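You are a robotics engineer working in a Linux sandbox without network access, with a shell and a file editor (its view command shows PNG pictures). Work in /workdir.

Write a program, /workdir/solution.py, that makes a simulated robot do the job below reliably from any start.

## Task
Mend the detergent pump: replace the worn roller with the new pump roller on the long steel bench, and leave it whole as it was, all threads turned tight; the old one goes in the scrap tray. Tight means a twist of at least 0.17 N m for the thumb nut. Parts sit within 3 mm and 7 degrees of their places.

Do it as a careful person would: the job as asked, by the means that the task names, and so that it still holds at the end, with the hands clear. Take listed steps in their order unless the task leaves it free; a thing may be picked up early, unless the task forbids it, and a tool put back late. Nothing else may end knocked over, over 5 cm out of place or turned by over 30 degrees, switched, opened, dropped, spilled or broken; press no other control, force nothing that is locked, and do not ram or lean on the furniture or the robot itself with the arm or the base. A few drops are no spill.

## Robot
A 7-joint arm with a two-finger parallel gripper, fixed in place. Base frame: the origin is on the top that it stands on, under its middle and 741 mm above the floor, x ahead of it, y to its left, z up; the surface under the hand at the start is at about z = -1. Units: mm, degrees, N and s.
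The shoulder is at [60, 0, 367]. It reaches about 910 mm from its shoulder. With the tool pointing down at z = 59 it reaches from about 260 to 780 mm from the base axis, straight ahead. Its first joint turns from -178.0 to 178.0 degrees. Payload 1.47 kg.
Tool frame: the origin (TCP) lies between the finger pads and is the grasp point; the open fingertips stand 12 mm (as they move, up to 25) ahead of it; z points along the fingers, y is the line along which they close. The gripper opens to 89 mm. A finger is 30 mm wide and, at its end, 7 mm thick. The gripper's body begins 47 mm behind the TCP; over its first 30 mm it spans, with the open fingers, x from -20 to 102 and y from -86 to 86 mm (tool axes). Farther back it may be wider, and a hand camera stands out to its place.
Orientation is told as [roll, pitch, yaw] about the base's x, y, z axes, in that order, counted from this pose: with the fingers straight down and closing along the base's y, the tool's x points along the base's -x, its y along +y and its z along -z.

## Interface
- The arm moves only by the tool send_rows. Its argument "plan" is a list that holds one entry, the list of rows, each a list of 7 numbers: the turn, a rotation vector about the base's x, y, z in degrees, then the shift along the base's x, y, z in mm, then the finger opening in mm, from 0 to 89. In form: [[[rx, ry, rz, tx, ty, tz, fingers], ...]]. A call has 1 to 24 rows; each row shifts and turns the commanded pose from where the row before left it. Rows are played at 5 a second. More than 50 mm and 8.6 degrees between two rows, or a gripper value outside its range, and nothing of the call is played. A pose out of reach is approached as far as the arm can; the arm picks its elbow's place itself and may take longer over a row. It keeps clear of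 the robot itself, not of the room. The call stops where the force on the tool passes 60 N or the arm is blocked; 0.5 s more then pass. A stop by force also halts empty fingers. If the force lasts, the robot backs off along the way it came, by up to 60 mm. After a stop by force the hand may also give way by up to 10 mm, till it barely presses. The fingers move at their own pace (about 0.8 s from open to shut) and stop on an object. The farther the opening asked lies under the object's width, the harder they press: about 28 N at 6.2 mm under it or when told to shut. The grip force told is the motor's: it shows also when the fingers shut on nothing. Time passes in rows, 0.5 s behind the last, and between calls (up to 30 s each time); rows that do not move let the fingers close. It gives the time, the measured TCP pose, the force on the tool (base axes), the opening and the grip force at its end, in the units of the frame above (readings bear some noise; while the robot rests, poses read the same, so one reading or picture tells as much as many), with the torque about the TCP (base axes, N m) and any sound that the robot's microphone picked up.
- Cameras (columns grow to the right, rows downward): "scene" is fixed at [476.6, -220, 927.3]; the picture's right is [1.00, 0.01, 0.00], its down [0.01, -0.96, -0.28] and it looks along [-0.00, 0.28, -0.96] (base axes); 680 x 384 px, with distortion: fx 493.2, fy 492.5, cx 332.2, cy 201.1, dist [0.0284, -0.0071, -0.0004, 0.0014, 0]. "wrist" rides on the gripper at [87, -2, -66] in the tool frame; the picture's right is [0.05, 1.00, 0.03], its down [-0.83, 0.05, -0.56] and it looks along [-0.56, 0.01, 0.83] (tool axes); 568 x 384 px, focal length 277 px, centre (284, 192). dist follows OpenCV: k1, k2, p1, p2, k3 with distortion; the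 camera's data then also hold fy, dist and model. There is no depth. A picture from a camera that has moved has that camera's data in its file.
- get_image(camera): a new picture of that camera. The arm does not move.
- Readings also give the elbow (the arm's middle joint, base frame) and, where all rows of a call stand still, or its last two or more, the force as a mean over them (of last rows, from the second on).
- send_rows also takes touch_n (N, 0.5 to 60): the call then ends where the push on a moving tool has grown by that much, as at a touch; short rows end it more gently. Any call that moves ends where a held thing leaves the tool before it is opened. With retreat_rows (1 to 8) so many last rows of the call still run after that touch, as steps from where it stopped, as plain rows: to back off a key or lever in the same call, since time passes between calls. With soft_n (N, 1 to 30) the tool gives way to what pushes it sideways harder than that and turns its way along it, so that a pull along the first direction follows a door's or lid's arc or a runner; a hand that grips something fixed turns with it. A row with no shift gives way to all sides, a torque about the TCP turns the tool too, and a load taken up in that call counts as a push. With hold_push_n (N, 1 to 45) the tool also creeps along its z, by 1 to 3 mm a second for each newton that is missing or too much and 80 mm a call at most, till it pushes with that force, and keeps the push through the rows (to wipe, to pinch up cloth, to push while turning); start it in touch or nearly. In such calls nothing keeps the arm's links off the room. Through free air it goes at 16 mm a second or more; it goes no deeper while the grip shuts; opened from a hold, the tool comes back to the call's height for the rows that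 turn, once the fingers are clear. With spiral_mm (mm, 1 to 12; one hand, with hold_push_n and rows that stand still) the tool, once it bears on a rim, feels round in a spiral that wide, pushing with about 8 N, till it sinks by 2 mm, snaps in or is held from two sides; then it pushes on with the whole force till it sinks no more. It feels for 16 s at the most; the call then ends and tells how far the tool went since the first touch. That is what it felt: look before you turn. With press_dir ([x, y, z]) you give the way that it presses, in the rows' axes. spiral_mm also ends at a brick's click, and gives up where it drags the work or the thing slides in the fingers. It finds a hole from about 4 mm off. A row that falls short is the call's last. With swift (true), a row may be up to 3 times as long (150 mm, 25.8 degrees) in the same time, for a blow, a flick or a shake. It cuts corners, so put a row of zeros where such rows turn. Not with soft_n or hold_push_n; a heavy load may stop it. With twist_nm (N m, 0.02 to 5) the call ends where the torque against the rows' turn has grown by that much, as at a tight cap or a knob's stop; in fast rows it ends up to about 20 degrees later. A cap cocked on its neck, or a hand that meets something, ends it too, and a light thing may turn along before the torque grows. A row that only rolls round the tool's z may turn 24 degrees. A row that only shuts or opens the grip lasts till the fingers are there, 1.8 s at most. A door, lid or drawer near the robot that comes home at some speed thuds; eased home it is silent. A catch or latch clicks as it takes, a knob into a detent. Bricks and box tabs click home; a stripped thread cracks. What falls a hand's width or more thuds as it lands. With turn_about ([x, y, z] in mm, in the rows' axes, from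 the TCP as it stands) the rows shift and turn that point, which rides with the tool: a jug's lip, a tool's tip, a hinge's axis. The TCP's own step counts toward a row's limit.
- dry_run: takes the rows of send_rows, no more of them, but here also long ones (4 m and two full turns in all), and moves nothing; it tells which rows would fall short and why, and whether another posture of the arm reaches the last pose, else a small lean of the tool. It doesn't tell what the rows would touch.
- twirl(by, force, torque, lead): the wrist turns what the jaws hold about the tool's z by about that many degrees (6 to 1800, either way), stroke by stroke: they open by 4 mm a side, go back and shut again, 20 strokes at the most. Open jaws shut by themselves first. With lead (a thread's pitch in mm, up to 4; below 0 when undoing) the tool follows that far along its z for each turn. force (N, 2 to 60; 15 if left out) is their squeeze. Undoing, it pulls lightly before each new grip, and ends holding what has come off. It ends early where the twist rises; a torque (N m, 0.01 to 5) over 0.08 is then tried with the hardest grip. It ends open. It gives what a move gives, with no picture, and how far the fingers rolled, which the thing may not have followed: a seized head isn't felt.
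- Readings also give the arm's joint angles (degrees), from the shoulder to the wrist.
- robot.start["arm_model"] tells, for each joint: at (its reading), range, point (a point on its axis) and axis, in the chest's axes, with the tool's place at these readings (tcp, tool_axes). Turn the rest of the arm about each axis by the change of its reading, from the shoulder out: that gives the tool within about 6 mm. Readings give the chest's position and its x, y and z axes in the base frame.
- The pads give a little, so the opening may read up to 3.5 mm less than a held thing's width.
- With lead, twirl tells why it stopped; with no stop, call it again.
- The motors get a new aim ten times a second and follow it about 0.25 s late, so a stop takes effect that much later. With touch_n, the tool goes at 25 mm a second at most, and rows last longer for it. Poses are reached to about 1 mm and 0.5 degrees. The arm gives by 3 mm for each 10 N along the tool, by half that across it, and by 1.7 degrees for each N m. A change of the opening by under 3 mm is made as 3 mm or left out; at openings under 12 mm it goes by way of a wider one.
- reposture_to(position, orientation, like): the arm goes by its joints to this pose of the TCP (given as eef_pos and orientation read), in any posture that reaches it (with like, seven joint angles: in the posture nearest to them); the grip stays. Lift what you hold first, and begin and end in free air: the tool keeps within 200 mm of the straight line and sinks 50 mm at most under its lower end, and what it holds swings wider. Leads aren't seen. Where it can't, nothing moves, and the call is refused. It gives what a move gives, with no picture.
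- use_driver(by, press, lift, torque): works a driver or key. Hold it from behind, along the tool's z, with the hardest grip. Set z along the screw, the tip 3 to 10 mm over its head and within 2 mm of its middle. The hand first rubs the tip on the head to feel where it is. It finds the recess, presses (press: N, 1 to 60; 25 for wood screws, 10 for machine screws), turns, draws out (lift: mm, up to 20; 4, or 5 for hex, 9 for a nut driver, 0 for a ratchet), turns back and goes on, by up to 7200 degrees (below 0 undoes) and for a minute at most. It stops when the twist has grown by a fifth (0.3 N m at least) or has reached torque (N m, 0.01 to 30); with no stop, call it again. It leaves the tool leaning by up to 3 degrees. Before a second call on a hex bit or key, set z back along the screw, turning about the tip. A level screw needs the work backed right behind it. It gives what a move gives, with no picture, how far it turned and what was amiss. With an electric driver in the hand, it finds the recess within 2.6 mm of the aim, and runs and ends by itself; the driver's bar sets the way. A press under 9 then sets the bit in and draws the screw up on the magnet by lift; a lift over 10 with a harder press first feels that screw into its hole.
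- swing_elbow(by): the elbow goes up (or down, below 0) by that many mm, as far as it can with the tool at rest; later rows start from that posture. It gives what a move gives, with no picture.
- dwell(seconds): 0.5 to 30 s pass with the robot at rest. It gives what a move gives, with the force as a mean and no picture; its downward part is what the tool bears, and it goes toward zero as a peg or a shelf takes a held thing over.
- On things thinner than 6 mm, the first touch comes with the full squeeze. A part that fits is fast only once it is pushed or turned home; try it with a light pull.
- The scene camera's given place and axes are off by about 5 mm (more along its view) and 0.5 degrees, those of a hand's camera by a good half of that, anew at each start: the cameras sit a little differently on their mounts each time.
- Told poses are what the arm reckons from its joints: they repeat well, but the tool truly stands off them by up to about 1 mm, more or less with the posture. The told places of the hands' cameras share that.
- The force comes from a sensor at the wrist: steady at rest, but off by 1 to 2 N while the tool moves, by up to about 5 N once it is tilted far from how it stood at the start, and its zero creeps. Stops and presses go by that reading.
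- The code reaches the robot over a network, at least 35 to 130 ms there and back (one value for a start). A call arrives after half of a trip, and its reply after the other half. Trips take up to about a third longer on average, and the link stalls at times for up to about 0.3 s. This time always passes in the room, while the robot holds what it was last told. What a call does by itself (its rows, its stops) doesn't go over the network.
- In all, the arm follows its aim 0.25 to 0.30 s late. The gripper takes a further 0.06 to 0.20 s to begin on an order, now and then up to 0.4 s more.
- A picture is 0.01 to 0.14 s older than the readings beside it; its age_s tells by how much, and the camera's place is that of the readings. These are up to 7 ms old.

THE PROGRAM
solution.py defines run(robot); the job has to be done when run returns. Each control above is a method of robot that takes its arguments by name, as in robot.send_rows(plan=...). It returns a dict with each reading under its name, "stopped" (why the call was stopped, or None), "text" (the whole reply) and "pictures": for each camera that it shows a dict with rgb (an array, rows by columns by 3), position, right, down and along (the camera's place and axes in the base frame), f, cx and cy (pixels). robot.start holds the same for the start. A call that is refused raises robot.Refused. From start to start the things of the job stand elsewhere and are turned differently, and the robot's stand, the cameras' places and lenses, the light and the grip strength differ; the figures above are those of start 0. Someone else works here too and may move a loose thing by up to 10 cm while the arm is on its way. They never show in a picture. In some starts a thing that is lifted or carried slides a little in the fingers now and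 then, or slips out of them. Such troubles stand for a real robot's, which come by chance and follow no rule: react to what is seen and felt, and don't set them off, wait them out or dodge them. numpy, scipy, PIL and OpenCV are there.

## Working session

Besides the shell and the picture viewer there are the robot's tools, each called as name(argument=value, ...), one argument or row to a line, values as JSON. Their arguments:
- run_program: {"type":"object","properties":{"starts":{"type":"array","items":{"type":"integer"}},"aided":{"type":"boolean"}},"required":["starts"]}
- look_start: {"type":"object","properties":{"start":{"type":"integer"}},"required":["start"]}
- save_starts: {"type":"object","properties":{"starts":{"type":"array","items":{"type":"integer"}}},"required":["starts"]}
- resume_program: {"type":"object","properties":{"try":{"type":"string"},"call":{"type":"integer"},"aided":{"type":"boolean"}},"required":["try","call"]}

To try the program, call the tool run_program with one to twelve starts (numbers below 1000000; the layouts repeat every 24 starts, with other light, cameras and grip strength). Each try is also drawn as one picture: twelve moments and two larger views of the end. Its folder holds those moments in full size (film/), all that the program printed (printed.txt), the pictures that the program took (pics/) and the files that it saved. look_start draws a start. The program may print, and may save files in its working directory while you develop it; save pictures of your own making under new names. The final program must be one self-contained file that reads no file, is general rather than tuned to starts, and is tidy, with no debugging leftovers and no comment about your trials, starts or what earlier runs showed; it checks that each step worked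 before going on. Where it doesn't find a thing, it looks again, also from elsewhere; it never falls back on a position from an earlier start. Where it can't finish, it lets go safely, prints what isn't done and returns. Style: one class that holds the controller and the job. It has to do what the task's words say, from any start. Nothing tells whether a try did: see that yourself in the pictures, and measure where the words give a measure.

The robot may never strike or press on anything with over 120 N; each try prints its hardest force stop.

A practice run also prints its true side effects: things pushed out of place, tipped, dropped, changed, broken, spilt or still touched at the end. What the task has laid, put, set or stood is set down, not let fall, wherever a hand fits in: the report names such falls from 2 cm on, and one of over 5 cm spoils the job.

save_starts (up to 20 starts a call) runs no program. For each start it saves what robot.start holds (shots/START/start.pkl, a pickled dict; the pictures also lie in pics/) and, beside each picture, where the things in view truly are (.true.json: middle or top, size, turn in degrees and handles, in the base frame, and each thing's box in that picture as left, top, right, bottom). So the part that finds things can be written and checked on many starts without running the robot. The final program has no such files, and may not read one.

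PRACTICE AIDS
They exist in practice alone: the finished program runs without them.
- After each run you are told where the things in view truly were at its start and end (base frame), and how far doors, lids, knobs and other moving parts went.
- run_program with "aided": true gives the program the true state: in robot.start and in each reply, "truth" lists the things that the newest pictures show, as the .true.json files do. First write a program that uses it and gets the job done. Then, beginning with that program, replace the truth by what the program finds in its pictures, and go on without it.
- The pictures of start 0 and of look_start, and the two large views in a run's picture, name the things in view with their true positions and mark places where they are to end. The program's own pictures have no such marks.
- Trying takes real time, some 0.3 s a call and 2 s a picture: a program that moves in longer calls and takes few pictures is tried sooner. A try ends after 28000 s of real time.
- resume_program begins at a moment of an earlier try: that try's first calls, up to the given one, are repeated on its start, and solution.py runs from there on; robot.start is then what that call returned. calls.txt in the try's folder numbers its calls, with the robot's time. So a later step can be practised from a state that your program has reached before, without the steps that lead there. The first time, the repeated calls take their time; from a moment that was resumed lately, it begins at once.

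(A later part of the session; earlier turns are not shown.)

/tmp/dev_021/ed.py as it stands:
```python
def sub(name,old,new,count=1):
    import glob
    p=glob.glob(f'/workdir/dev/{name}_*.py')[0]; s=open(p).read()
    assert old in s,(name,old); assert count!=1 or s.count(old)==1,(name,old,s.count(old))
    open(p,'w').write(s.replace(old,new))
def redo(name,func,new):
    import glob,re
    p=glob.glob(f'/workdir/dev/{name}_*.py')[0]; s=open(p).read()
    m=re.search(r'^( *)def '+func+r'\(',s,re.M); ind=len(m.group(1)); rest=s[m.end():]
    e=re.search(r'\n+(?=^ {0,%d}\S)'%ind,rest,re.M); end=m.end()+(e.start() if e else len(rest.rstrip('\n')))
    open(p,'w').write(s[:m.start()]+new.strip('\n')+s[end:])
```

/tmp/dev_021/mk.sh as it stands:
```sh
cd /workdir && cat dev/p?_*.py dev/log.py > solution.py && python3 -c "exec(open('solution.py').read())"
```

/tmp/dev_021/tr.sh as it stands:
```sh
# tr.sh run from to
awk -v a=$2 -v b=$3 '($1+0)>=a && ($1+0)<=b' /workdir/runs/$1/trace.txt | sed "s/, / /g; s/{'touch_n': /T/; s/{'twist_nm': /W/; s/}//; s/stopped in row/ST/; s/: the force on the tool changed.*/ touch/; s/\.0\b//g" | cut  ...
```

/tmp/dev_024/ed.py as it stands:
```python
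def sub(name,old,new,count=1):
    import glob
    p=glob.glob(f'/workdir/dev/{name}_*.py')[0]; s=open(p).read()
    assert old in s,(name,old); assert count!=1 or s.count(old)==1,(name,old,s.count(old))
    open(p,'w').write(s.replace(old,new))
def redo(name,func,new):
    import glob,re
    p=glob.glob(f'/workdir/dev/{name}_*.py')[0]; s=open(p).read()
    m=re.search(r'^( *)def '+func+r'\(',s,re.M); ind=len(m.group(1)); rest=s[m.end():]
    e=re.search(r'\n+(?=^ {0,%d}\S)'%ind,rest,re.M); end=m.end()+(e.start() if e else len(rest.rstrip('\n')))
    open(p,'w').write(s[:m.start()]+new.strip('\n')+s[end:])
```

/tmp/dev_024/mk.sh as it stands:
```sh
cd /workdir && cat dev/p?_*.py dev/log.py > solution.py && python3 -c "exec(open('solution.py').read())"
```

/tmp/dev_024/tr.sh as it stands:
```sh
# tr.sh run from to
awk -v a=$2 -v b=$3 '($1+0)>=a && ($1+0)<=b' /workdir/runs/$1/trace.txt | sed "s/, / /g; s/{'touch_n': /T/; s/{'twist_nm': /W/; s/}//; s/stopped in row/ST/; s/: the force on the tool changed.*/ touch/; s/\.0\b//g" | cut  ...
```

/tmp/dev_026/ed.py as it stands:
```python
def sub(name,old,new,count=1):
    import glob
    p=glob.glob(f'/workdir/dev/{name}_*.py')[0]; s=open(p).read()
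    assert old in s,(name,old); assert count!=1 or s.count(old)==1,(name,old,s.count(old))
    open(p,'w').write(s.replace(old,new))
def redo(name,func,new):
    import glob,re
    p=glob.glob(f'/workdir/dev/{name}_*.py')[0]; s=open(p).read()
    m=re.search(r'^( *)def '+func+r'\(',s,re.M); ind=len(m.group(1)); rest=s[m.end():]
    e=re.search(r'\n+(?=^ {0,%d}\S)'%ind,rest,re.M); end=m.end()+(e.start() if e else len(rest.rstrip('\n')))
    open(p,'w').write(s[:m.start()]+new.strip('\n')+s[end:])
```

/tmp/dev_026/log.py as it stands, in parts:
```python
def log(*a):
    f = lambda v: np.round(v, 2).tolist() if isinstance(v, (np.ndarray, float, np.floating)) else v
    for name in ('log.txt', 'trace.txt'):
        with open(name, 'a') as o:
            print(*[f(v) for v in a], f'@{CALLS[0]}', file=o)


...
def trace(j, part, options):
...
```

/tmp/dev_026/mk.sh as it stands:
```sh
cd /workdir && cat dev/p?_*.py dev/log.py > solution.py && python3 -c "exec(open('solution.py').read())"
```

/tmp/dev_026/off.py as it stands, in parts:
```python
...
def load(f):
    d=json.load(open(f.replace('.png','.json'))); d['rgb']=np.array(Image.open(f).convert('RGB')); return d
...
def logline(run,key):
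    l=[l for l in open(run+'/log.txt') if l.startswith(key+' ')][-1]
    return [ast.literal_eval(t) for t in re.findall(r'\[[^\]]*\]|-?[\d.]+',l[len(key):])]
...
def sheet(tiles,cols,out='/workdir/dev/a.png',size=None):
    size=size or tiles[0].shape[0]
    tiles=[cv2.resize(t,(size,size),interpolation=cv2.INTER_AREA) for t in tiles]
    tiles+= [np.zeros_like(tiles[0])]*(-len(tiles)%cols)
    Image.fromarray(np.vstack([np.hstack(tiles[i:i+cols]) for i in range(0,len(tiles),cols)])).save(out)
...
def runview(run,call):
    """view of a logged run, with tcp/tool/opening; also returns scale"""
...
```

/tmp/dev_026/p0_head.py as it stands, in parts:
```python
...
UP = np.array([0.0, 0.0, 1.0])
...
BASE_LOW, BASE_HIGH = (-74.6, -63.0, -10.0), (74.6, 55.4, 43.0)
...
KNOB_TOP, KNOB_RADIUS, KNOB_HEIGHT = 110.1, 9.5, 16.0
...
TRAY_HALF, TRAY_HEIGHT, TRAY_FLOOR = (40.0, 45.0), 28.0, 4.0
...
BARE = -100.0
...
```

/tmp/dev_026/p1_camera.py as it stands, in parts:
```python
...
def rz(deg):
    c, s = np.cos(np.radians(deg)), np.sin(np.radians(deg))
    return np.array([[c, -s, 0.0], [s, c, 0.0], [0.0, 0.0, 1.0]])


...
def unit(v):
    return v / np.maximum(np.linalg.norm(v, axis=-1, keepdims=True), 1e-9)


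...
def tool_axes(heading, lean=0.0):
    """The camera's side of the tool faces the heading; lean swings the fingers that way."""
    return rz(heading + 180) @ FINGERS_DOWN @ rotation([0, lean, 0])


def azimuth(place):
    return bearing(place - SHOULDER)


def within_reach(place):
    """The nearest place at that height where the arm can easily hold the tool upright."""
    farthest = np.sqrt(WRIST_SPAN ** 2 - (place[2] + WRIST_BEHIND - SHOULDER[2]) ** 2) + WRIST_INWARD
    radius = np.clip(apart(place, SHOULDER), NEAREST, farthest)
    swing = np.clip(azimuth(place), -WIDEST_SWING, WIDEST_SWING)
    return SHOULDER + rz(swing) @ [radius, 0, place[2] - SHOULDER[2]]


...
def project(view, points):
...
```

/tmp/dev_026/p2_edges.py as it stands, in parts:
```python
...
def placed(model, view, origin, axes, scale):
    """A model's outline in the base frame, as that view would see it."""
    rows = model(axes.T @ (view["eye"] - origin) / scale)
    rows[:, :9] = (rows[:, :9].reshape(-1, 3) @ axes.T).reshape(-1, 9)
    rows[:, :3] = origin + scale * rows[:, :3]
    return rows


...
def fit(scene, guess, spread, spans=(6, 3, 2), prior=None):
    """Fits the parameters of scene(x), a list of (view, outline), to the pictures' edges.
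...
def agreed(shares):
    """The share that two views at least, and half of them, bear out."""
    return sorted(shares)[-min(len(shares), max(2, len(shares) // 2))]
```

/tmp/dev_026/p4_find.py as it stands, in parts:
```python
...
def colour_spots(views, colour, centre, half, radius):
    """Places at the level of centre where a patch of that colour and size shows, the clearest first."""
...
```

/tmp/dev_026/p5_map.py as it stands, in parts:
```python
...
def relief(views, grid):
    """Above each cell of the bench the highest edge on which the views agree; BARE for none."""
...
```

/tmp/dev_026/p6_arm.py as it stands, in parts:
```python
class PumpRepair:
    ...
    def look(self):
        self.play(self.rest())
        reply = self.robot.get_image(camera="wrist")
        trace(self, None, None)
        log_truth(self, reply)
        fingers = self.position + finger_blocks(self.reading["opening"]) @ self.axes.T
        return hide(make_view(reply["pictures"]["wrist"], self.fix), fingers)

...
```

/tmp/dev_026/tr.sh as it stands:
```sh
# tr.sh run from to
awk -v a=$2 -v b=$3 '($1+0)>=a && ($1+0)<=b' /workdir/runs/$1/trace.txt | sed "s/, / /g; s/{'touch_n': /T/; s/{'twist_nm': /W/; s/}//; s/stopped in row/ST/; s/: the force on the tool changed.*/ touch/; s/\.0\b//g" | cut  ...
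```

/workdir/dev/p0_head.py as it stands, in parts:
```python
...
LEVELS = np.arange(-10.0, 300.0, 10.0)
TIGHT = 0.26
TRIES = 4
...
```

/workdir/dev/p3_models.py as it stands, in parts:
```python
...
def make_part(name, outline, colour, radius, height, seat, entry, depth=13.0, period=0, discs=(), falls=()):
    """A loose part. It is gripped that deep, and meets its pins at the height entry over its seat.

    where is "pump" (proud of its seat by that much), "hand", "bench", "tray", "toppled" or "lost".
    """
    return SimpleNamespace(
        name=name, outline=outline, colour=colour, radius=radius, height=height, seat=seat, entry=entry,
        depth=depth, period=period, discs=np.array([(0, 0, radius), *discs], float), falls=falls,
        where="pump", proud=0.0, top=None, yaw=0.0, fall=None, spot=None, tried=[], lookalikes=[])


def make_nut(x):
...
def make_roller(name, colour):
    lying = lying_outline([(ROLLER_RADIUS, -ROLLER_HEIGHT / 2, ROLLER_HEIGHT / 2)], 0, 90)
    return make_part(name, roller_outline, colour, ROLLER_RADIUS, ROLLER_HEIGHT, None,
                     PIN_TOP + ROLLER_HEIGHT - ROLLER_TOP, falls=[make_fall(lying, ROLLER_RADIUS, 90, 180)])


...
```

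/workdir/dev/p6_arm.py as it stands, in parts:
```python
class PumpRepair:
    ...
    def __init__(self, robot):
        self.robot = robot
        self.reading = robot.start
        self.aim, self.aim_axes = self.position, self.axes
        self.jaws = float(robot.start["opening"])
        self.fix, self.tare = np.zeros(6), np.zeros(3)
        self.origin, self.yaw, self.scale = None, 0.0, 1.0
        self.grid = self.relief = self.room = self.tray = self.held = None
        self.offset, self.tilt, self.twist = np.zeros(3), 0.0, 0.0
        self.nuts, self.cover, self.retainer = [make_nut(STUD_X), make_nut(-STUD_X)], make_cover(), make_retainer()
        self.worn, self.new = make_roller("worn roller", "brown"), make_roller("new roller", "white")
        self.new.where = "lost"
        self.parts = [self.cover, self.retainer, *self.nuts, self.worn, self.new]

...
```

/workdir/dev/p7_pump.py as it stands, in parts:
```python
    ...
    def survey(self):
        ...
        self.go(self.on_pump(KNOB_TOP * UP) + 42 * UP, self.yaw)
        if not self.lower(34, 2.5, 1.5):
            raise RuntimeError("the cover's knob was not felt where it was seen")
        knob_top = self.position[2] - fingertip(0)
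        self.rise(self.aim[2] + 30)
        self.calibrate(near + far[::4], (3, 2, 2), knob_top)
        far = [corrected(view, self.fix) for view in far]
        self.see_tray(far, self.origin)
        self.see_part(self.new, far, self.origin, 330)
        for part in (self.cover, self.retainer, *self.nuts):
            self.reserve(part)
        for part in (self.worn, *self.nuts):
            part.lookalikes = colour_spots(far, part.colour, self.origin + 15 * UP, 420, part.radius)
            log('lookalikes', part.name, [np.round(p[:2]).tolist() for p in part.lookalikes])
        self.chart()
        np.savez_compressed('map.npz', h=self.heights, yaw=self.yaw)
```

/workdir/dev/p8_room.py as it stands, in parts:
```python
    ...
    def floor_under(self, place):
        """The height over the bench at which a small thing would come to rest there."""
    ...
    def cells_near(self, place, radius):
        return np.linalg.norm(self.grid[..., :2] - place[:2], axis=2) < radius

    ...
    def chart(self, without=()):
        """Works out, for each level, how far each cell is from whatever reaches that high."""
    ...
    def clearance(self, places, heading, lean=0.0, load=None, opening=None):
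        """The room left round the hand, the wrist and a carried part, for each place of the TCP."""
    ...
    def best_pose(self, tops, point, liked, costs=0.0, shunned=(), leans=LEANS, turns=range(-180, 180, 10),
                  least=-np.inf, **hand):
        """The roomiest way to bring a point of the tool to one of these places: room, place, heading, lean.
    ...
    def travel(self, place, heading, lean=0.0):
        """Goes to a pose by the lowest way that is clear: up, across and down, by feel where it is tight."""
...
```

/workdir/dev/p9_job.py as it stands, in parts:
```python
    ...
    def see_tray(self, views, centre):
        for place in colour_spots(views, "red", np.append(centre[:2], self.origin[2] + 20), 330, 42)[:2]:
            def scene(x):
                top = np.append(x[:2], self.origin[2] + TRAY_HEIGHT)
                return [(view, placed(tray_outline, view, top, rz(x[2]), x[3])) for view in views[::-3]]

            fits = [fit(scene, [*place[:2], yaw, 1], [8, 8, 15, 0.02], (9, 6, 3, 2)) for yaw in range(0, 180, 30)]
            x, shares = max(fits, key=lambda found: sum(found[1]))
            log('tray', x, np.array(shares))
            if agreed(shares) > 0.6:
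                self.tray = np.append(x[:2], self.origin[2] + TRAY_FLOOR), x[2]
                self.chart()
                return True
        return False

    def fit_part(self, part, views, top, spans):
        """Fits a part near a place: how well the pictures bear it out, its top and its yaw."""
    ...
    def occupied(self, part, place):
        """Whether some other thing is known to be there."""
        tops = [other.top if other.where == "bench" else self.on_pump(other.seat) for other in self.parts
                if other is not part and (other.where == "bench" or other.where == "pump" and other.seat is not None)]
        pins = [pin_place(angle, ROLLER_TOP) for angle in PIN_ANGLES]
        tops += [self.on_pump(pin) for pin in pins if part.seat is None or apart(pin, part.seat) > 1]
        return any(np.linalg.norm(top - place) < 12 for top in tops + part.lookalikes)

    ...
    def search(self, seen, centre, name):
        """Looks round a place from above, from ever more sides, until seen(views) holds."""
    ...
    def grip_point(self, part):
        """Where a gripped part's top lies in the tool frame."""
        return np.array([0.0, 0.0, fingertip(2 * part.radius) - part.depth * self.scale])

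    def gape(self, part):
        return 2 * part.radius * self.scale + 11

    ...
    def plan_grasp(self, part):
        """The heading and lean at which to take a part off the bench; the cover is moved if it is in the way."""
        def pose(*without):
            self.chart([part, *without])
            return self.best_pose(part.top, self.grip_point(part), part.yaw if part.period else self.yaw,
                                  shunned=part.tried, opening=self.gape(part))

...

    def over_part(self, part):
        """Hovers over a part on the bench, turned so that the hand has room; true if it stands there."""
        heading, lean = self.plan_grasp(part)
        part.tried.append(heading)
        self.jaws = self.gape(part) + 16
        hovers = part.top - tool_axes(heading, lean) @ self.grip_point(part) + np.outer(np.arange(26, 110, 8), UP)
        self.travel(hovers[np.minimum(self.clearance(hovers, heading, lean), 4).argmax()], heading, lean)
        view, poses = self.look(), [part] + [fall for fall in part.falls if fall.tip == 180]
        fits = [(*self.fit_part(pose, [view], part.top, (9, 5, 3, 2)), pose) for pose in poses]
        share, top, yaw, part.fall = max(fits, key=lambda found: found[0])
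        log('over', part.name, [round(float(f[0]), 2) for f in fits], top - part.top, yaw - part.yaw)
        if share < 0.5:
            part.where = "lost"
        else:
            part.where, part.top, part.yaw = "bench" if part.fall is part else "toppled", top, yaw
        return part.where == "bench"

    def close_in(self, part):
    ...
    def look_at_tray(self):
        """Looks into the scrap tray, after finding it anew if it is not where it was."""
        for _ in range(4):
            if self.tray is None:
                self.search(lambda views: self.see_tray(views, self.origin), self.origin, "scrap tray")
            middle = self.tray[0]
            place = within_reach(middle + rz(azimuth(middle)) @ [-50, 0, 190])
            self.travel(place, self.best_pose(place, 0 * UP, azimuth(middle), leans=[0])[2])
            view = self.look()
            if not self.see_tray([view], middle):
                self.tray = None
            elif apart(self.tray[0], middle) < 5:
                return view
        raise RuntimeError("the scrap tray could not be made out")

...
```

View /workdir/dev/a.png

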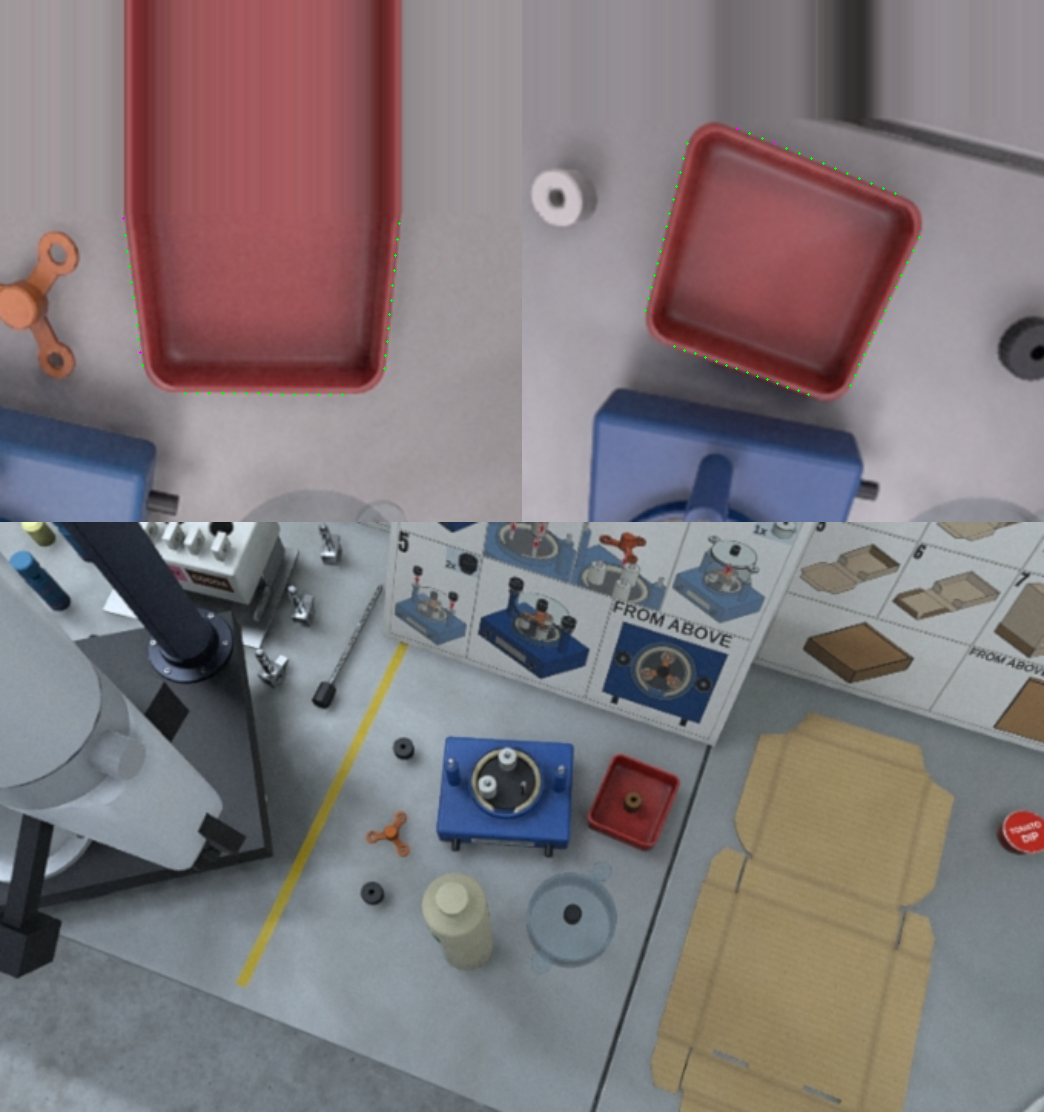

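View /workdir/runs/026_start4/film.png

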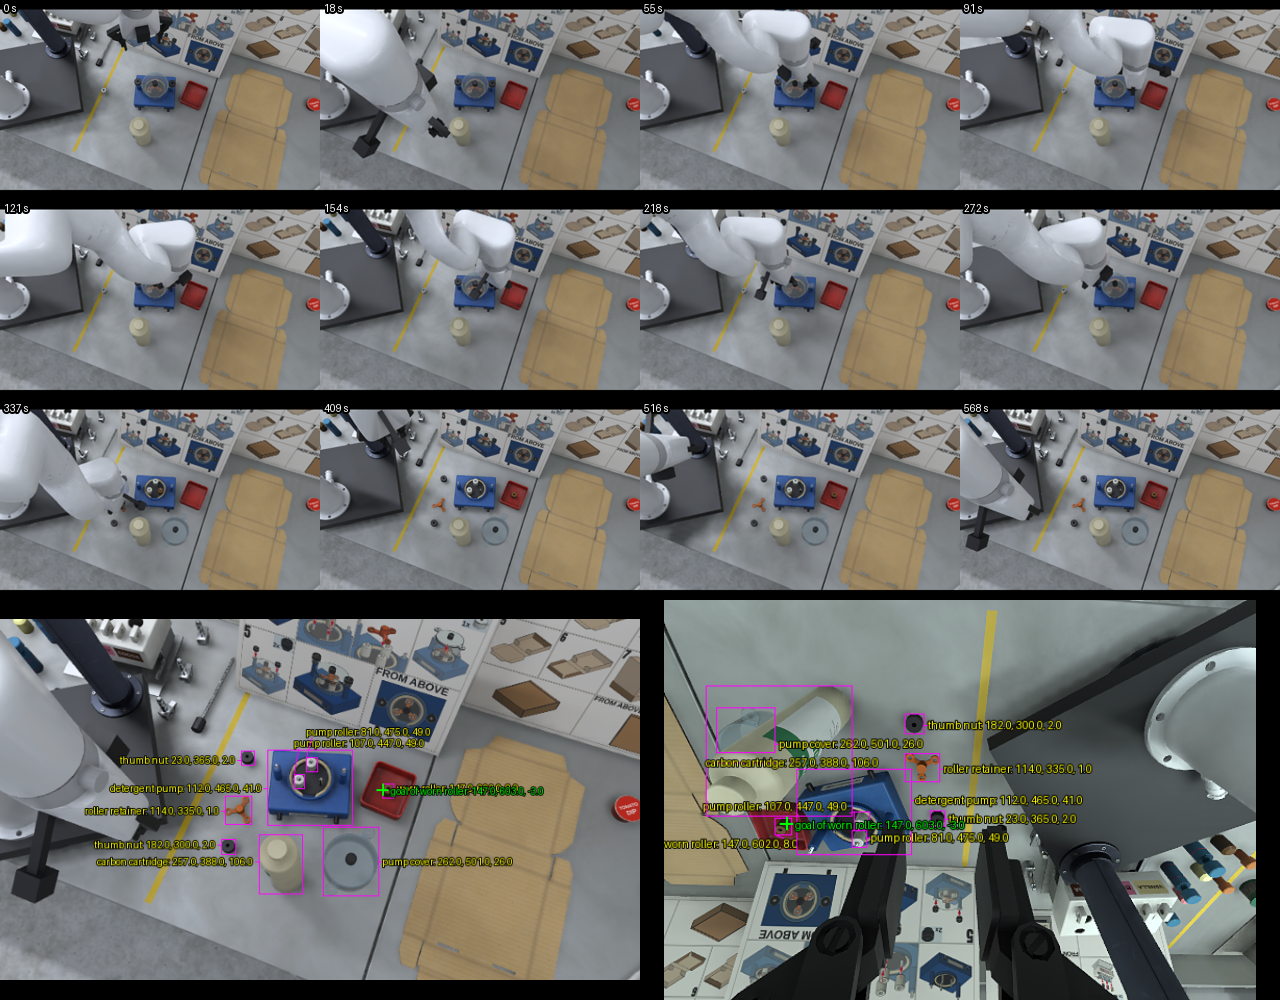

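```bash
cd /workdir && grep " pic " runs/026_start4/trace.txt | awk '$1>=239 && $1<=303' | cut -c1-70; cat > /tmp/v.py <<'EOF'
exec(open('/workdir/dev/off.py').read())
T=[]
cs=[int(l.split()[0]) for l in open('/workdir/runs/026_start4/trace.txt') if ' pic ' in l]
for c in [239]+[c for c in cs if 290<c<=303]:
    v=runview('026_start4',c); im=v['rgb'].astype(np.uint8).copy()
    p=project(v,np.array([[42.7,192.4,16]]))[0]; cv2.circle(im,(int(p[0]),int(p[1])),16,(255,0,255),1); T.append(im)
T=T[:4]
Image.fromarray(np.vstack([np.hstack(T[:2]),np.hstack(T[2:])])).save('/workdir/dev/a.png')
EOF
python3 /tmp/v.py; sh dev/tr.sh 026_start4 299 305
```

```text
239 pic [53.9, 284.9, 63.0] [-0.1, 0.1, -76.9] 45.5
243 pic [53.7, 270.0, 334.8] [0.0, 0.0, -88.5] 45.5
246 pic [53.8, 285.5, 334.6] [-0.1, -0.1, -18.9] 45.5
249 pic [53.8, 285.6, 334.7] [0.0, 0.0, -158.8] 45.5
252 pic [53.7, 285.5, 370.0] [0.0, 0.1, -158.8] 29.7
253 pic [53.7, 285.5, 370.0] [0.0, 0.1, -158.8] 29.7
254 pic [54.1, 285.7, 369.7] [-0.1, -0.2, -158.8] 29.7
257 pic [26.1, 273.5, 334.8] [0.3, 0.2, -43.2] 29.7
260 pic [22.2, 303.2, 335.2] [0.0, 0.2, 26.7] 29.7
263 pic [22.3, 303.4, 335.0] [-0.1, 0.1, -113.3] 29.7
266 pic [26.3, 267.7, 335.4] [0.0, 0.3, -173.0] 29.7
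269 pic [8.7, 414.8, 335.0] [0.3, 0.1, -93.2] 29.7
272 pic [8.6, 414.9, 370.3] [0.3, 0.1, -93.2] 29.7
273 pic [8.6, 414.9, 370.3] [0.3, 0.1, -93.2] 29.7
276 pic [26.4, 267.8, 334.8] [0.2, 0.4, -53.9] 29.7
279 pic [23.6, 296.4, 335.8] [0.0, 0.4, 16.0] 29.7
282 pic [23.2, 296.5, 335.8] [-0.1, 0.2, -123.8] 29.7
285 pic [26.7, 268.0, 335.5] [0.1, 0.1, 176.1] 29.7
288 pic [26.7, 267.7, 369.8] [0.0, 0.1, 176.1] 29.7
289 pic [26.7, 267.7, 369.8] [0.0, 0.1, 176.1] 29.7
292 pic [18.9, 335.6, 335.0] [-0.1, 0.1, -49.6] 29.7
295 pic [14.6, 365.4, 334.9] [0.0, 0.1, 20.6] 29.7
298 pic [14.9, 365.6, 334.9] [0.1, 0.1, -119.4] 29.7
303 pic [48.3, 191.1, 133.5] [-0.1, 32.4, -6.9] 45.5
299 t516 n15 [112.4 34.1 -173.9 0] 45  > [48.8 190.9 335.3] e [-0.4 -0.8 0.3] o [0 32.6 -6.6] F [-0.4 0.6 -0.5] T 0.03 g 45.5 j [113 -79 -43 162 -11 82 -74] 
300 t521 n21 [0 0 0 -103.5] 45 T8 > [48.5 191.4 231.8] e [-0.7 -0.3 0.3] o [-0.2 32.5 -6.8] F [-0.6 0.5 -0.2] T 0.02 g 45.5 j [106 -72 -59 174 -24 68 -83] 
301 t525 n20 [0 0 0 -98.6] 45 T8 > [48.5 191.2 133.4] e [-0.7 -0.5 0.5] o [-0.1 32.5 -6.9] F [-0.5 0.7 -0.1] T 0.03 g 45.5 j [117 -49 -87 178 -40 41 -92] 
302 t526 n1 [0 0 0 0] 45  > [48.3 191.1 133.5] e [-0.9 -0.6 0.6] o [-0.1 32.4 -6.9] F [-0.4 0.6 -0.2] T 0.02 g 45.5 j [117 -49 -87 178 -40 41 -92] 
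303 pic [48.3 191.1 133.5] [-0.1 32.4 -6.9] 45.5
304 t528 n6 [0 0 0 202.1] 45  > [48.4 191.3 335.5] e [-0.8 -0.4 0.5] o [0.1 32.2 -6.8] F [-0.2 0.5 0] T 0.03 g 45.5 j [113 -79 -43 162 -11 82 -74] 
305 pic [48.3 191.4 335.7] [0.2 32.1 -6.8] 45.5
```

View /workdir/dev/a.png

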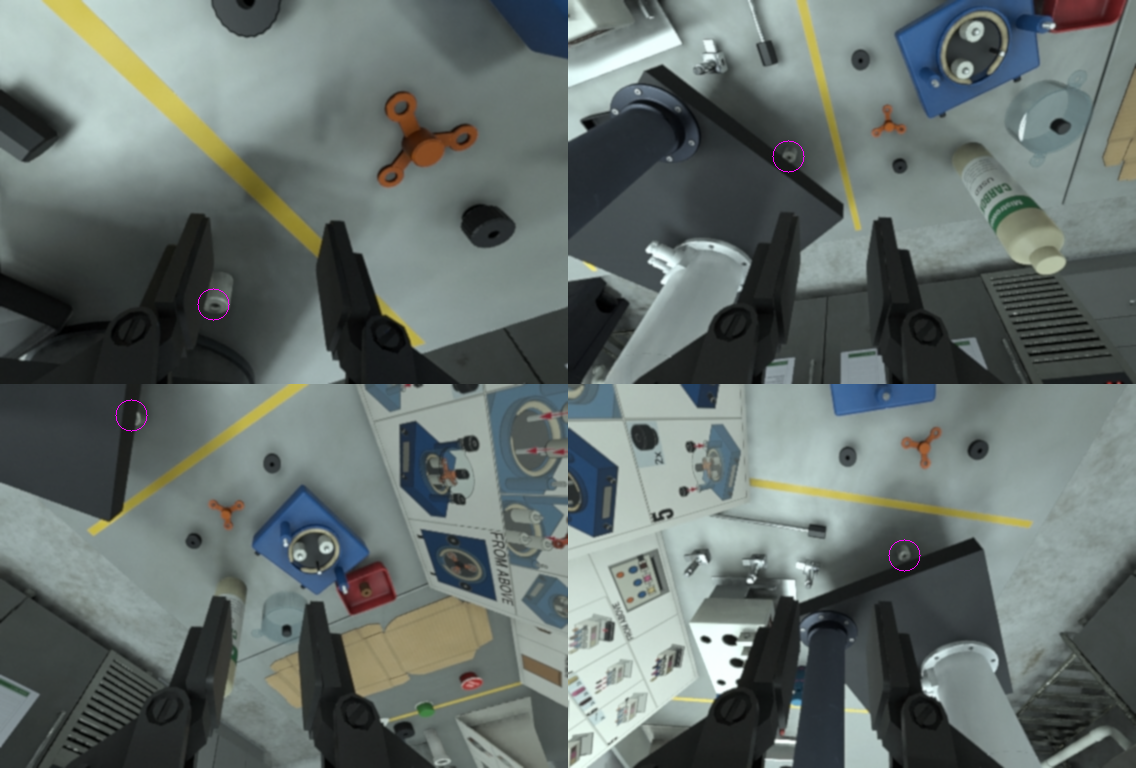

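```bash
cd /workdir && for f in $(grep -lE "^over .* (0\.[0-4][0-9]*|\[0\.[0-4][0-9]*\]) \[" runs/0{12,14,17,18,19,21,26}*/log.txt); do echo $f; grep -E "^over [a-z ]+ \[?0\.[0-4]|^seen|^see (new roller|cover|retainer|thumb nut) 0\.[6-9]" $f | cut -c1-90 | head -5; done; ls runs | grep -E "start(4|28)$"
```

```text
runs/012_start22/log.txt
see new roller 0.91 [347.01, -665.88, 22.69] 0.0 @60
over retainer 0.0 [0.0, 0.0, 0.0] 0.0 @263
see retainer 0.89 [177.54, -333.64, 16.19] 27.58 @267
runs/012_start4/log.txt
see new roller 0.92 [53.84, 285.45, 16.34] -0.0 @60
over cover 0.2 [0.97, 1.07, 0.0] 2.21 @313
see cover 0.61 [253.53, 492.89, 59.32] 48.72 @329
runs/012_start9/log.txt
see new roller 0.9 [60.18, 716.41, 22.79] 0.0 @61
see cover 0.78 [254.07, 565.48, 69.19] 71.89 @309
over thumb nut 0.0 [0.0, 0.0, 0.0] 0.0 @340
runs/017_start14/log.txt
see new roller 0.96 [170.04, 304.8, 15.16] -0.0 @59
over thumb nut 0.0 [0.09, -0.24, 0.0] 0.0 @392
runs/017_start17/log.txt
see new roller 0.91 [396.47, 474.52, 21.69] -0.0 @61
over new roller 0.04 [0.45, -2.55, 0.0] 0.0 @242
see new roller 0.63 [247.69, 504.22, 21.69] -0.0 @246
see new roller 0.6 [267.55, 498.22, 21.69] -0.0 @256
see new roller 0.66 [243.3, 463.31, 21.69] -0.0 @256
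runs/019_start15/log.txt
see new roller 0.97 [249.39, 356.31, 17.44] -0.0 @60
over cover 0.13 [-1.78, -0.87, 0.0] 70.59 @302
see cover 0.78 [414.75, 351.14, 60.52] 50.46 @309
runs/019_start24/log.txt
see new roller 0.97 [279.75, 119.9, 22.44] -0.0 @60
over new roller 0.0 [0.41, 0.59, -0.0] 0.0 @220
see new roller 0.91 [243.86, 74.14, 22.44] -0.0 @227
runs/019_start5/log.txt
see new roller 0.94 [236.45, -407.82, 15.58] 0.0 @61
over new roller 0.03 [3.31, -3.04, -0.0] -0.0 @234
see new roller 0.87 [311.48, -358.69, 15.58] 0.0 @241
runs/019_start8/log.txt
see new roller 0.96 [285.07, -291.49, 16.68] 0.0 @59
over retainer 0.0 [0.0, 0.0, 0.0] -60.0 @263
see retainer 0.98 [379.58, -503.99, 10.02] 308.46 @270
runs/021_start31/log.txt
see new roller 0.97 [289.51, -301.72, 15.71] -0.0 @61
over cover 0.17 [2.12, -0.51, 0.0] -75.73 @284
see cover 0.8 [370.89, -357.84, 60.55] 293.59 @291
runs/021_start34/log.txt
see new roller 0.96 [113.27, 370.41, 14.78] -0.0 @60
over new roller 0.0 [-0.02, 0.01, -0.0] -0.0 @232
see new roller 0.8 [23.74, 386.07, 14.78] -0.0 @239
runs/021_start37/log.txt
see new roller 0.9 [150.75, 292.22, 15.8] 0.0 @60
over cover 0.23 [-0.38, 1.12, -0.0] 66.33 @309
see cover 0.69 [405.76, 426.75, 58.8] 52.85 @316
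runs/026_start4/log.txt
seen new roller bench [53.66, 285.55, 16.37] -0.0 @60
over new roller [0.05] [-2.94, -0.05, -0.0] -0.0 @239
seen new roller toppled [-162.84, 209.24, 3.51] 64.29 @249
seen new roller toppled [-116.78, 241.14, 3.51] -37.69 @269
seen new roller toppled [-180.09, 279.36, 3.51] -21.61 @285
008_start28
010_start4
012_start4
014_start4
019_start4
024_start4
025_start4
026_start4grep: runs/014*/log.txt: No such file or directory
```

```bash
cd /workdir && cat > /tmp/v.py <<'EOF'
exec(open('/workdir/dev/off.py').read())
def tri(obs):
    A=np.zeros((3,3)); b=np.zeros(3)
    for c,p in obs:
        v=runview('026_start4',c); d=unit(v['axes'].T@np.append((np.array(p)-v['centre'])/v['focal'],1)); M=np.eye(3)-np.outer(d,d); A+=M; b+=M@v['eye']
    return np.linalg.solve(A,b).round(1)
print('corner low',tri([(292,(843-568,210)),(295,(122,512-384)),(298,(975-568,538-384))]))
print('corner top',tri([(292,(843-568,218)),(295,(110,518-384)),(298,(984-568,549-384))]))
T=[]
for s in (4,44,45,40,48,46):
    r=f'/workdir/runs/026_start{s}'; h=np.load(r+'/map.npz')['h']; o=logline(r,'closed')[1]
    im=cv2.applyColorMap(np.clip(h+20,0,255).astype(np.uint8),cv2.COLORMAP_TURBO)[...,::-1].copy()
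    f=lambda x,y:(int((x-o[0]+420)/3),int((y-o[1]+420)/3))
    cv2.rectangle(im,f(-170,-220),f(170,220),(255,255,255),1)
    T.append(im[::-1].copy())
sheet(T,3,size=380)
import pickle
st=pickle.load(open(glob.glob('/workdir/shots/*/start.pkl')[0],'rb')); print([j['range'] for j in (st['arm_model']['joints'] if 'joints' in st['arm_model'] else [])] or list(st['arm_model'])[:5])
EOF
python3 /tmp/v.py
```

```text
corner low [136.4 218.   80.8]
corner top [138.5 213.6  98.4]
['at', 'range', 'point', 'axis', 'slides']
```

View /workdir/dev/a.png

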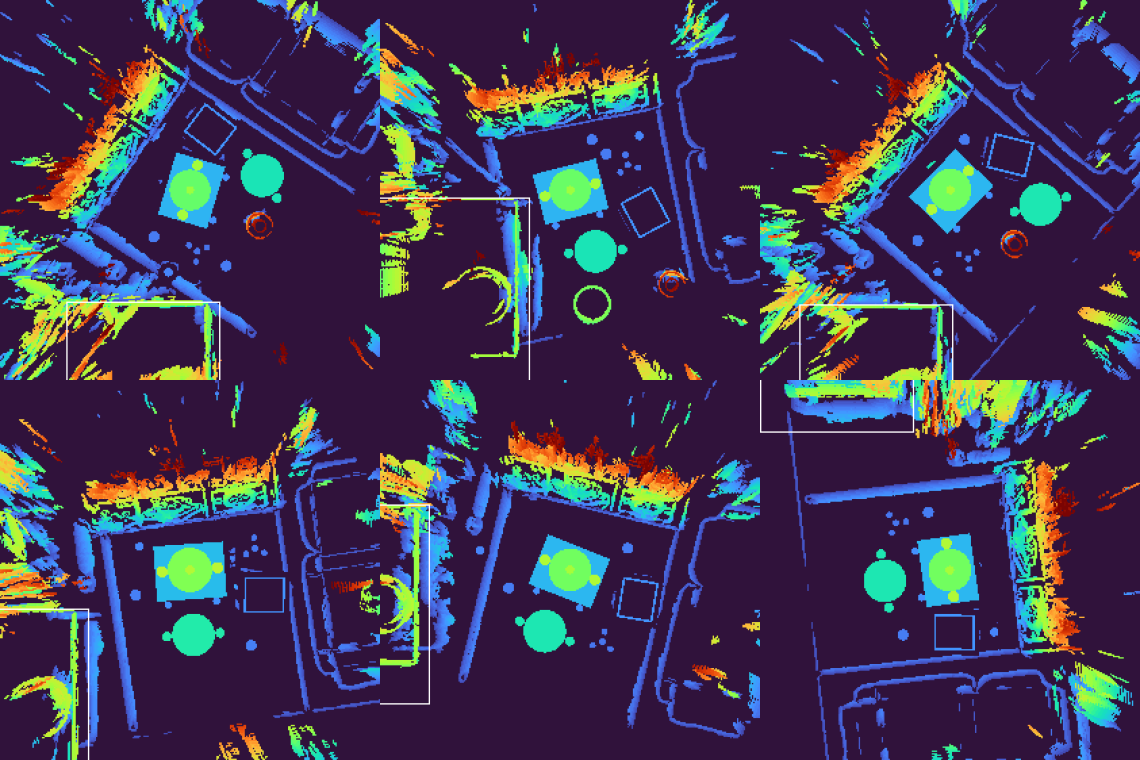

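```bash
cd /workdir && python3 -c "
import pickle,glob
st=pickle.load(open(glob.glob('/workdir/shots/*/start.pkl')[0],'rb')); print(st['arm_model']['range'])"
```

```text
[[-175.0, 175.0], [-116.0, 118.0], [-175.0, 175.0], [-3.0, 181.0], [-175.0, 175.0], [-95.0, 178.0], [-175.0, 175.0]]
```

```bash
cd /workdir && cat > /tmp/v.py <<'EOF'
exec(open('/workdir/dev/off.py').read())
for run in ('026_start4','025_start36','025_start4','025_start9','025_start21'):
    L=open(f'/workdir/runs/{run}/log.txt').read().split('\n')
    end=int([l for l in L if l.startswith('closed')][0].split('@')[1])
    cs=[int(l.split()[0]) for l in open(f'/workdir/runs/{run}/trace.txt') if ' pic ' in l]
    imgs=[int(l.split()[0]) for l in open(f'/workdir/runs/{run}/calls.txt') if 'image' in l]
    far=[runview(run,c) for c in [c for c in cs if c<=end and c in imgs][-13:]]
    out=[]
    for l in L:
        if l.startswith('seen') and 'toppled' in l:
            top=np.array(ast.literal_eval(re.search(r'\[.*\]',l).group(0))); yaw=float(l.split(']')[1].split()[0])
            part=make_nut(0) if 'nut' in l else make_roller('r','white')
            h=(top[2]-far[0]['origin'][2])/far[0]['scale']; pose=min(part.falls,key=lambda f:abs(f.height-h))
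            x,sh=fit(lambda x:[(v,placed(pose.outline,v,x[:3],rz(x[3]),v['scale'])) for v in far],[*top,yaw],[5,5,1e-3,5],(3,2))
            out.append(f"{l.split()[2][0]}{top[:2].astype(int).tolist()} {agreed(sh):.2f}/{np.mean(sorted(sh)[-3:]):.2f}")
    print(run,' | '.join(out))
EOF
python3 /tmp/v.py
```

```text
026_start4 r[-162, 209] 0.54/0.74 | r[-116, 241] 0.49/0.76 | r[-180, 279] 0.71/0.83 | r[-163, 209] 0.52/0.72
025_start36 n[306, 198] 0.00/0.00 | n[289, 209] 0.00/0.02 | n[495, 115] 0.00/0.00 | n[292, 212] 0.00/0.00 | n[499, 102] 0.00/0.00 | n[292, 211] 0.00/0.00 | n[268, 300] 0.59/0.73 | n[267, 306] 0.46/0.53 | n[436, 132] 0.00/0.00 | n[292, 210] 0.00/0.00 | n[292, 212] 0.00/0.00 | r[555, 226] 0.01/0.13 | r[555, 178] 0.00/0.00
025_start4 n[133, 328] 0.00/0.04 | n[339, 422] 0.00/0.09 | n[185, 260] 0.00/0.01 | n[182, 261] 0.00/0.01 | n[180, 252] 0.00/0.05 | n[328, 421] 0.00/0.10 | n[176, 268] 0.00/0.09 | n[189, 250] 0.00/0.01 | n[182, 252] 0.00/0.00 | n[-62, 292] 0.52/0.56 | n[-60, 288] 0.46/0.54 | r[234, 448] 0.00/0.04 | r[251, 483] 0.00/0.11 | r[219, 536] 0.00/0.07 | r[264, 524] 0.00/0.01
025_start9 n[72, 557] 0.10/0.27 | n[72, 558] 0.09/0.27 | n[72, 557] 0.08/0.27 | n[73, 559] 0.12/0.23
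025_start21 n[-29, 323] 0.45/0.64 | n[-27, 322] 0.48/0.63 | r[296, 378] 0.00/0.00 | r[374, 482] 0.00/0.00 | r[472, 511] 0.11/0.21 | r[382, 479] 0.00/0.02
```

```bash
cd /workdir && cat > /tmp/e4.py <<'EOF'
exec(open('/workdir/dev/ed.py').read())
sub('p9',' + part.lookalikes)',')')
sub('p9','some other thing is known','some other part is known')
sub('p3',', lookalikes=[])',')')
sub('p7','''        for part in (self.worn, *self.nuts):
            part.lookalikes = colour_spots(far, part.colour, self.origin + 15 * UP, 420, part.radius)
            log('lookalikes', part.name, [np.round(p[:2]).tolist() for p in part.lookalikes])
''','''        self.first_views = far
''')
sub('p6','''        self.offset, self.tilt, self.twist = np.zeros(3), 0.0, 0.0
''','''        self.first_views = []
        self.offset, self.tilt, self.twist = np.zeros(3), 0.0, 0.0
''')
redo('p9','see_part','''
    def match_part(self, part, views, foot):
        """The pose of the part that best explains what is seen over a place: share, top, yaw and that pose.

        What looks like a toppled part but showed there before the work began is something else.
        """
        found = [(*self.fit_part(pose, views, foot + pose.height * self.scale * UP, (5, 3, 2)), pose)
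                 for pose in (part, *part.falls)]
        share, top, _, pose = best = max(found, key=lambda trial: trial[0])
        if pose is not part and share > SEEN and self.first_views:
            if self.fit_part(pose, self.first_views, top, (3, 2))[0] > 0.35:
                return found[0]
        log('see', part.name, foot, [round(float(f[0]), 2) for f in found])
        return best

    def see_part(self, part, views, centre, half):
        """Searches the pictures for a part that stands or lies on the bench or on the pump."""
        best = (0.0,)
        for level in (0.0, BASE_HIGH[2], KNOB_TOP - KNOB_HEIGHT)[:3 if part.falls else 1]:
            middle = np.append(centre[:2], self.origin[2] + (level + part.height) * self.scale)
            for spot in colour_spots(views, part.colour, middle, half, part.radius)[:12]:
                floor = self.floor_under(spot)
                if best[0] < 0.8 and abs(floor - level) < 10 and not self.occupied(part, spot):
                    trial = self.match_part(part, views, np.append(spot[:2], self.origin[2] + floor))
                    best = max(best, trial, key=lambda found: found[0])
        if best[0] < SEEN:
            return False
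        self.note_seen(part, *best[1:])
        log('seen', part.name, part.where, part.top, part.yaw)
        self.relief[self.cells_near(part.top, part.radius + 12) & (self.relief < 60)] = BARE
        self.chart()
        return True

    @staticmethod
    def note_seen(part, top, yaw, pose):
        part.where, part.top, part.yaw, part.fall = "bench" if pose is part else "toppled", top, yaw, pose
''')
sub('p0','TIGHT = 0.26','SEEN = 0.65\nTIGHT = 0.26')
redo('p9','over_part','''
    def over_part(self, part):
        """Hovers over a part on the bench, turned so that the hand has room; true if it stands there."""
        heading, lean = self.plan_grasp(part)
        part.tried.append(heading)
        self.jaws = self.gape(part) + 16
        hovers = part.top - tool_axes(heading, lean) @ self.grip_point(part) + np.outer(np.arange(26, 110, 8), UP)
        self.travel(hovers[np.minimum(self.clearance(hovers, heading, lean), 4).argmax()], heading, lean)
        view, poses = self.look(), [part] + [fall for fall in part.falls if fall.tip == 180]
        share, *seen = max(((*self.fit_part(pose, [view], part.top, (9, 5, 3, 2)), pose) for pose in poses),
                           key=lambda found: found[0])
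        log('over', part.name, share, seen[0] - part.top, seen[1] - part.yaw)
        part.where = "lost"
        if share > 0.5:
            self.note_seen(part, *seen)
        return part.where == "bench"
''')
sub('p9','shunned=part.tried, opening','shunned=part.tried, least=-15, opening')
sub('p9','''            place = within_reach(middle + rz(azimuth(middle)) @ [-50, 0, 190])
            self.travel(place, self.best_pose(place, 0 * UP, azimuth(middle), leans=[0])[2])
''','''            place, sideways = within_reach(middle + 200 * UP), (-110, -90, -70, 70, 90, 110)
            self.travel(place, self.best_pose(place, 0 * UP, azimuth(middle), leans=[0], turns=sideways)[2])
''')
sub('p9','''        for place in colour_spots(views, "red", np.append(centre[:2], self.origin[2] + 20), 330, 42)[:2]:
            def scene(x):
                top = np.append(x[:2], self.origin[2] + TRAY_HEIGHT)
                return [(view, placed(tray_outline, view, top, rz(x[2]), x[3])) for view in views[::-3]]

''','''        """Searches the pictures for the scrap tray, at a place and round it."""
        def scene(x):
            top = np.append(x[:2], self.origin[2] + TRAY_HEIGHT)
            return [(view, placed(tray_outline, view, top, rz(x[2]), x[3])) for view in views[::-3]]

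        for place in [*colour_spots(views, "red", np.append(centre[:2], self.origin[2] + 20), 330, 42)[:2], centre]:
''')
EOF
python3 /tmp/e4.py && sh dev/mk.sh && echo ok; grep -h -B1 "^tray" runs/026*/log.txt | grep "pose room" | awk '{print $3}' | sort -n | uniq -c | head -5;  grep -h "in tray" runs/02[16]*/log.txt | cut -c1-100 | head -30
```

```text
ok
     20 35.0
in tray [array([ 0.8, -0.8, 15. ])] @221
in tray [array([ 0.8, -0.8, 15. ])] @216
in tray [array([-0.8, -0.8, 15. ])] @232
in tray [array([ 0.8, -0.8, 15. ])] @210
in tray [array([-4.,  4., 15.])] @218
in tray [array([ 0.8, -0.8, 15. ])] @231
in tray [array([ 0.8,  4. , 15. ])] @228
in tray [array([ 0.8,  0.8, 15. ])] @222
in tray [array([ 2.4,  2.4, 15. ])] @242
in tray [array([ 0.8,  0.8, 15. ])] @218
in tray [array([ 2.4,  2.4, 15. ])] @240
in tray [array([ 0.8,  0.8, 15. ])] @224
in tray [array([ 0.8,  0.8, 15. ])] @235
in tray [array([ 2.4,  0.8, 15. ])] @230
in tray [array([ 0.8,  0.8, 15. ])] @267
in tray [array([10.4, -5.6, 15. ])] @228
in tray [array([-0.8,  0.8, 15. ])] @216
in tray [array([ 0.8,  0.8, 15. ])] @244
in tray [array([-0.8,  0.8, 15. ])] @376
in tray [array([ 2.4,  0.8, 15. ])] @225
in tray [array([ 0.8,  0.8, 15. ]), array([-36. , -16.8,  15. ])] @222
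in tray [array([ 2.4,  0.8, 15. ])] @242
```

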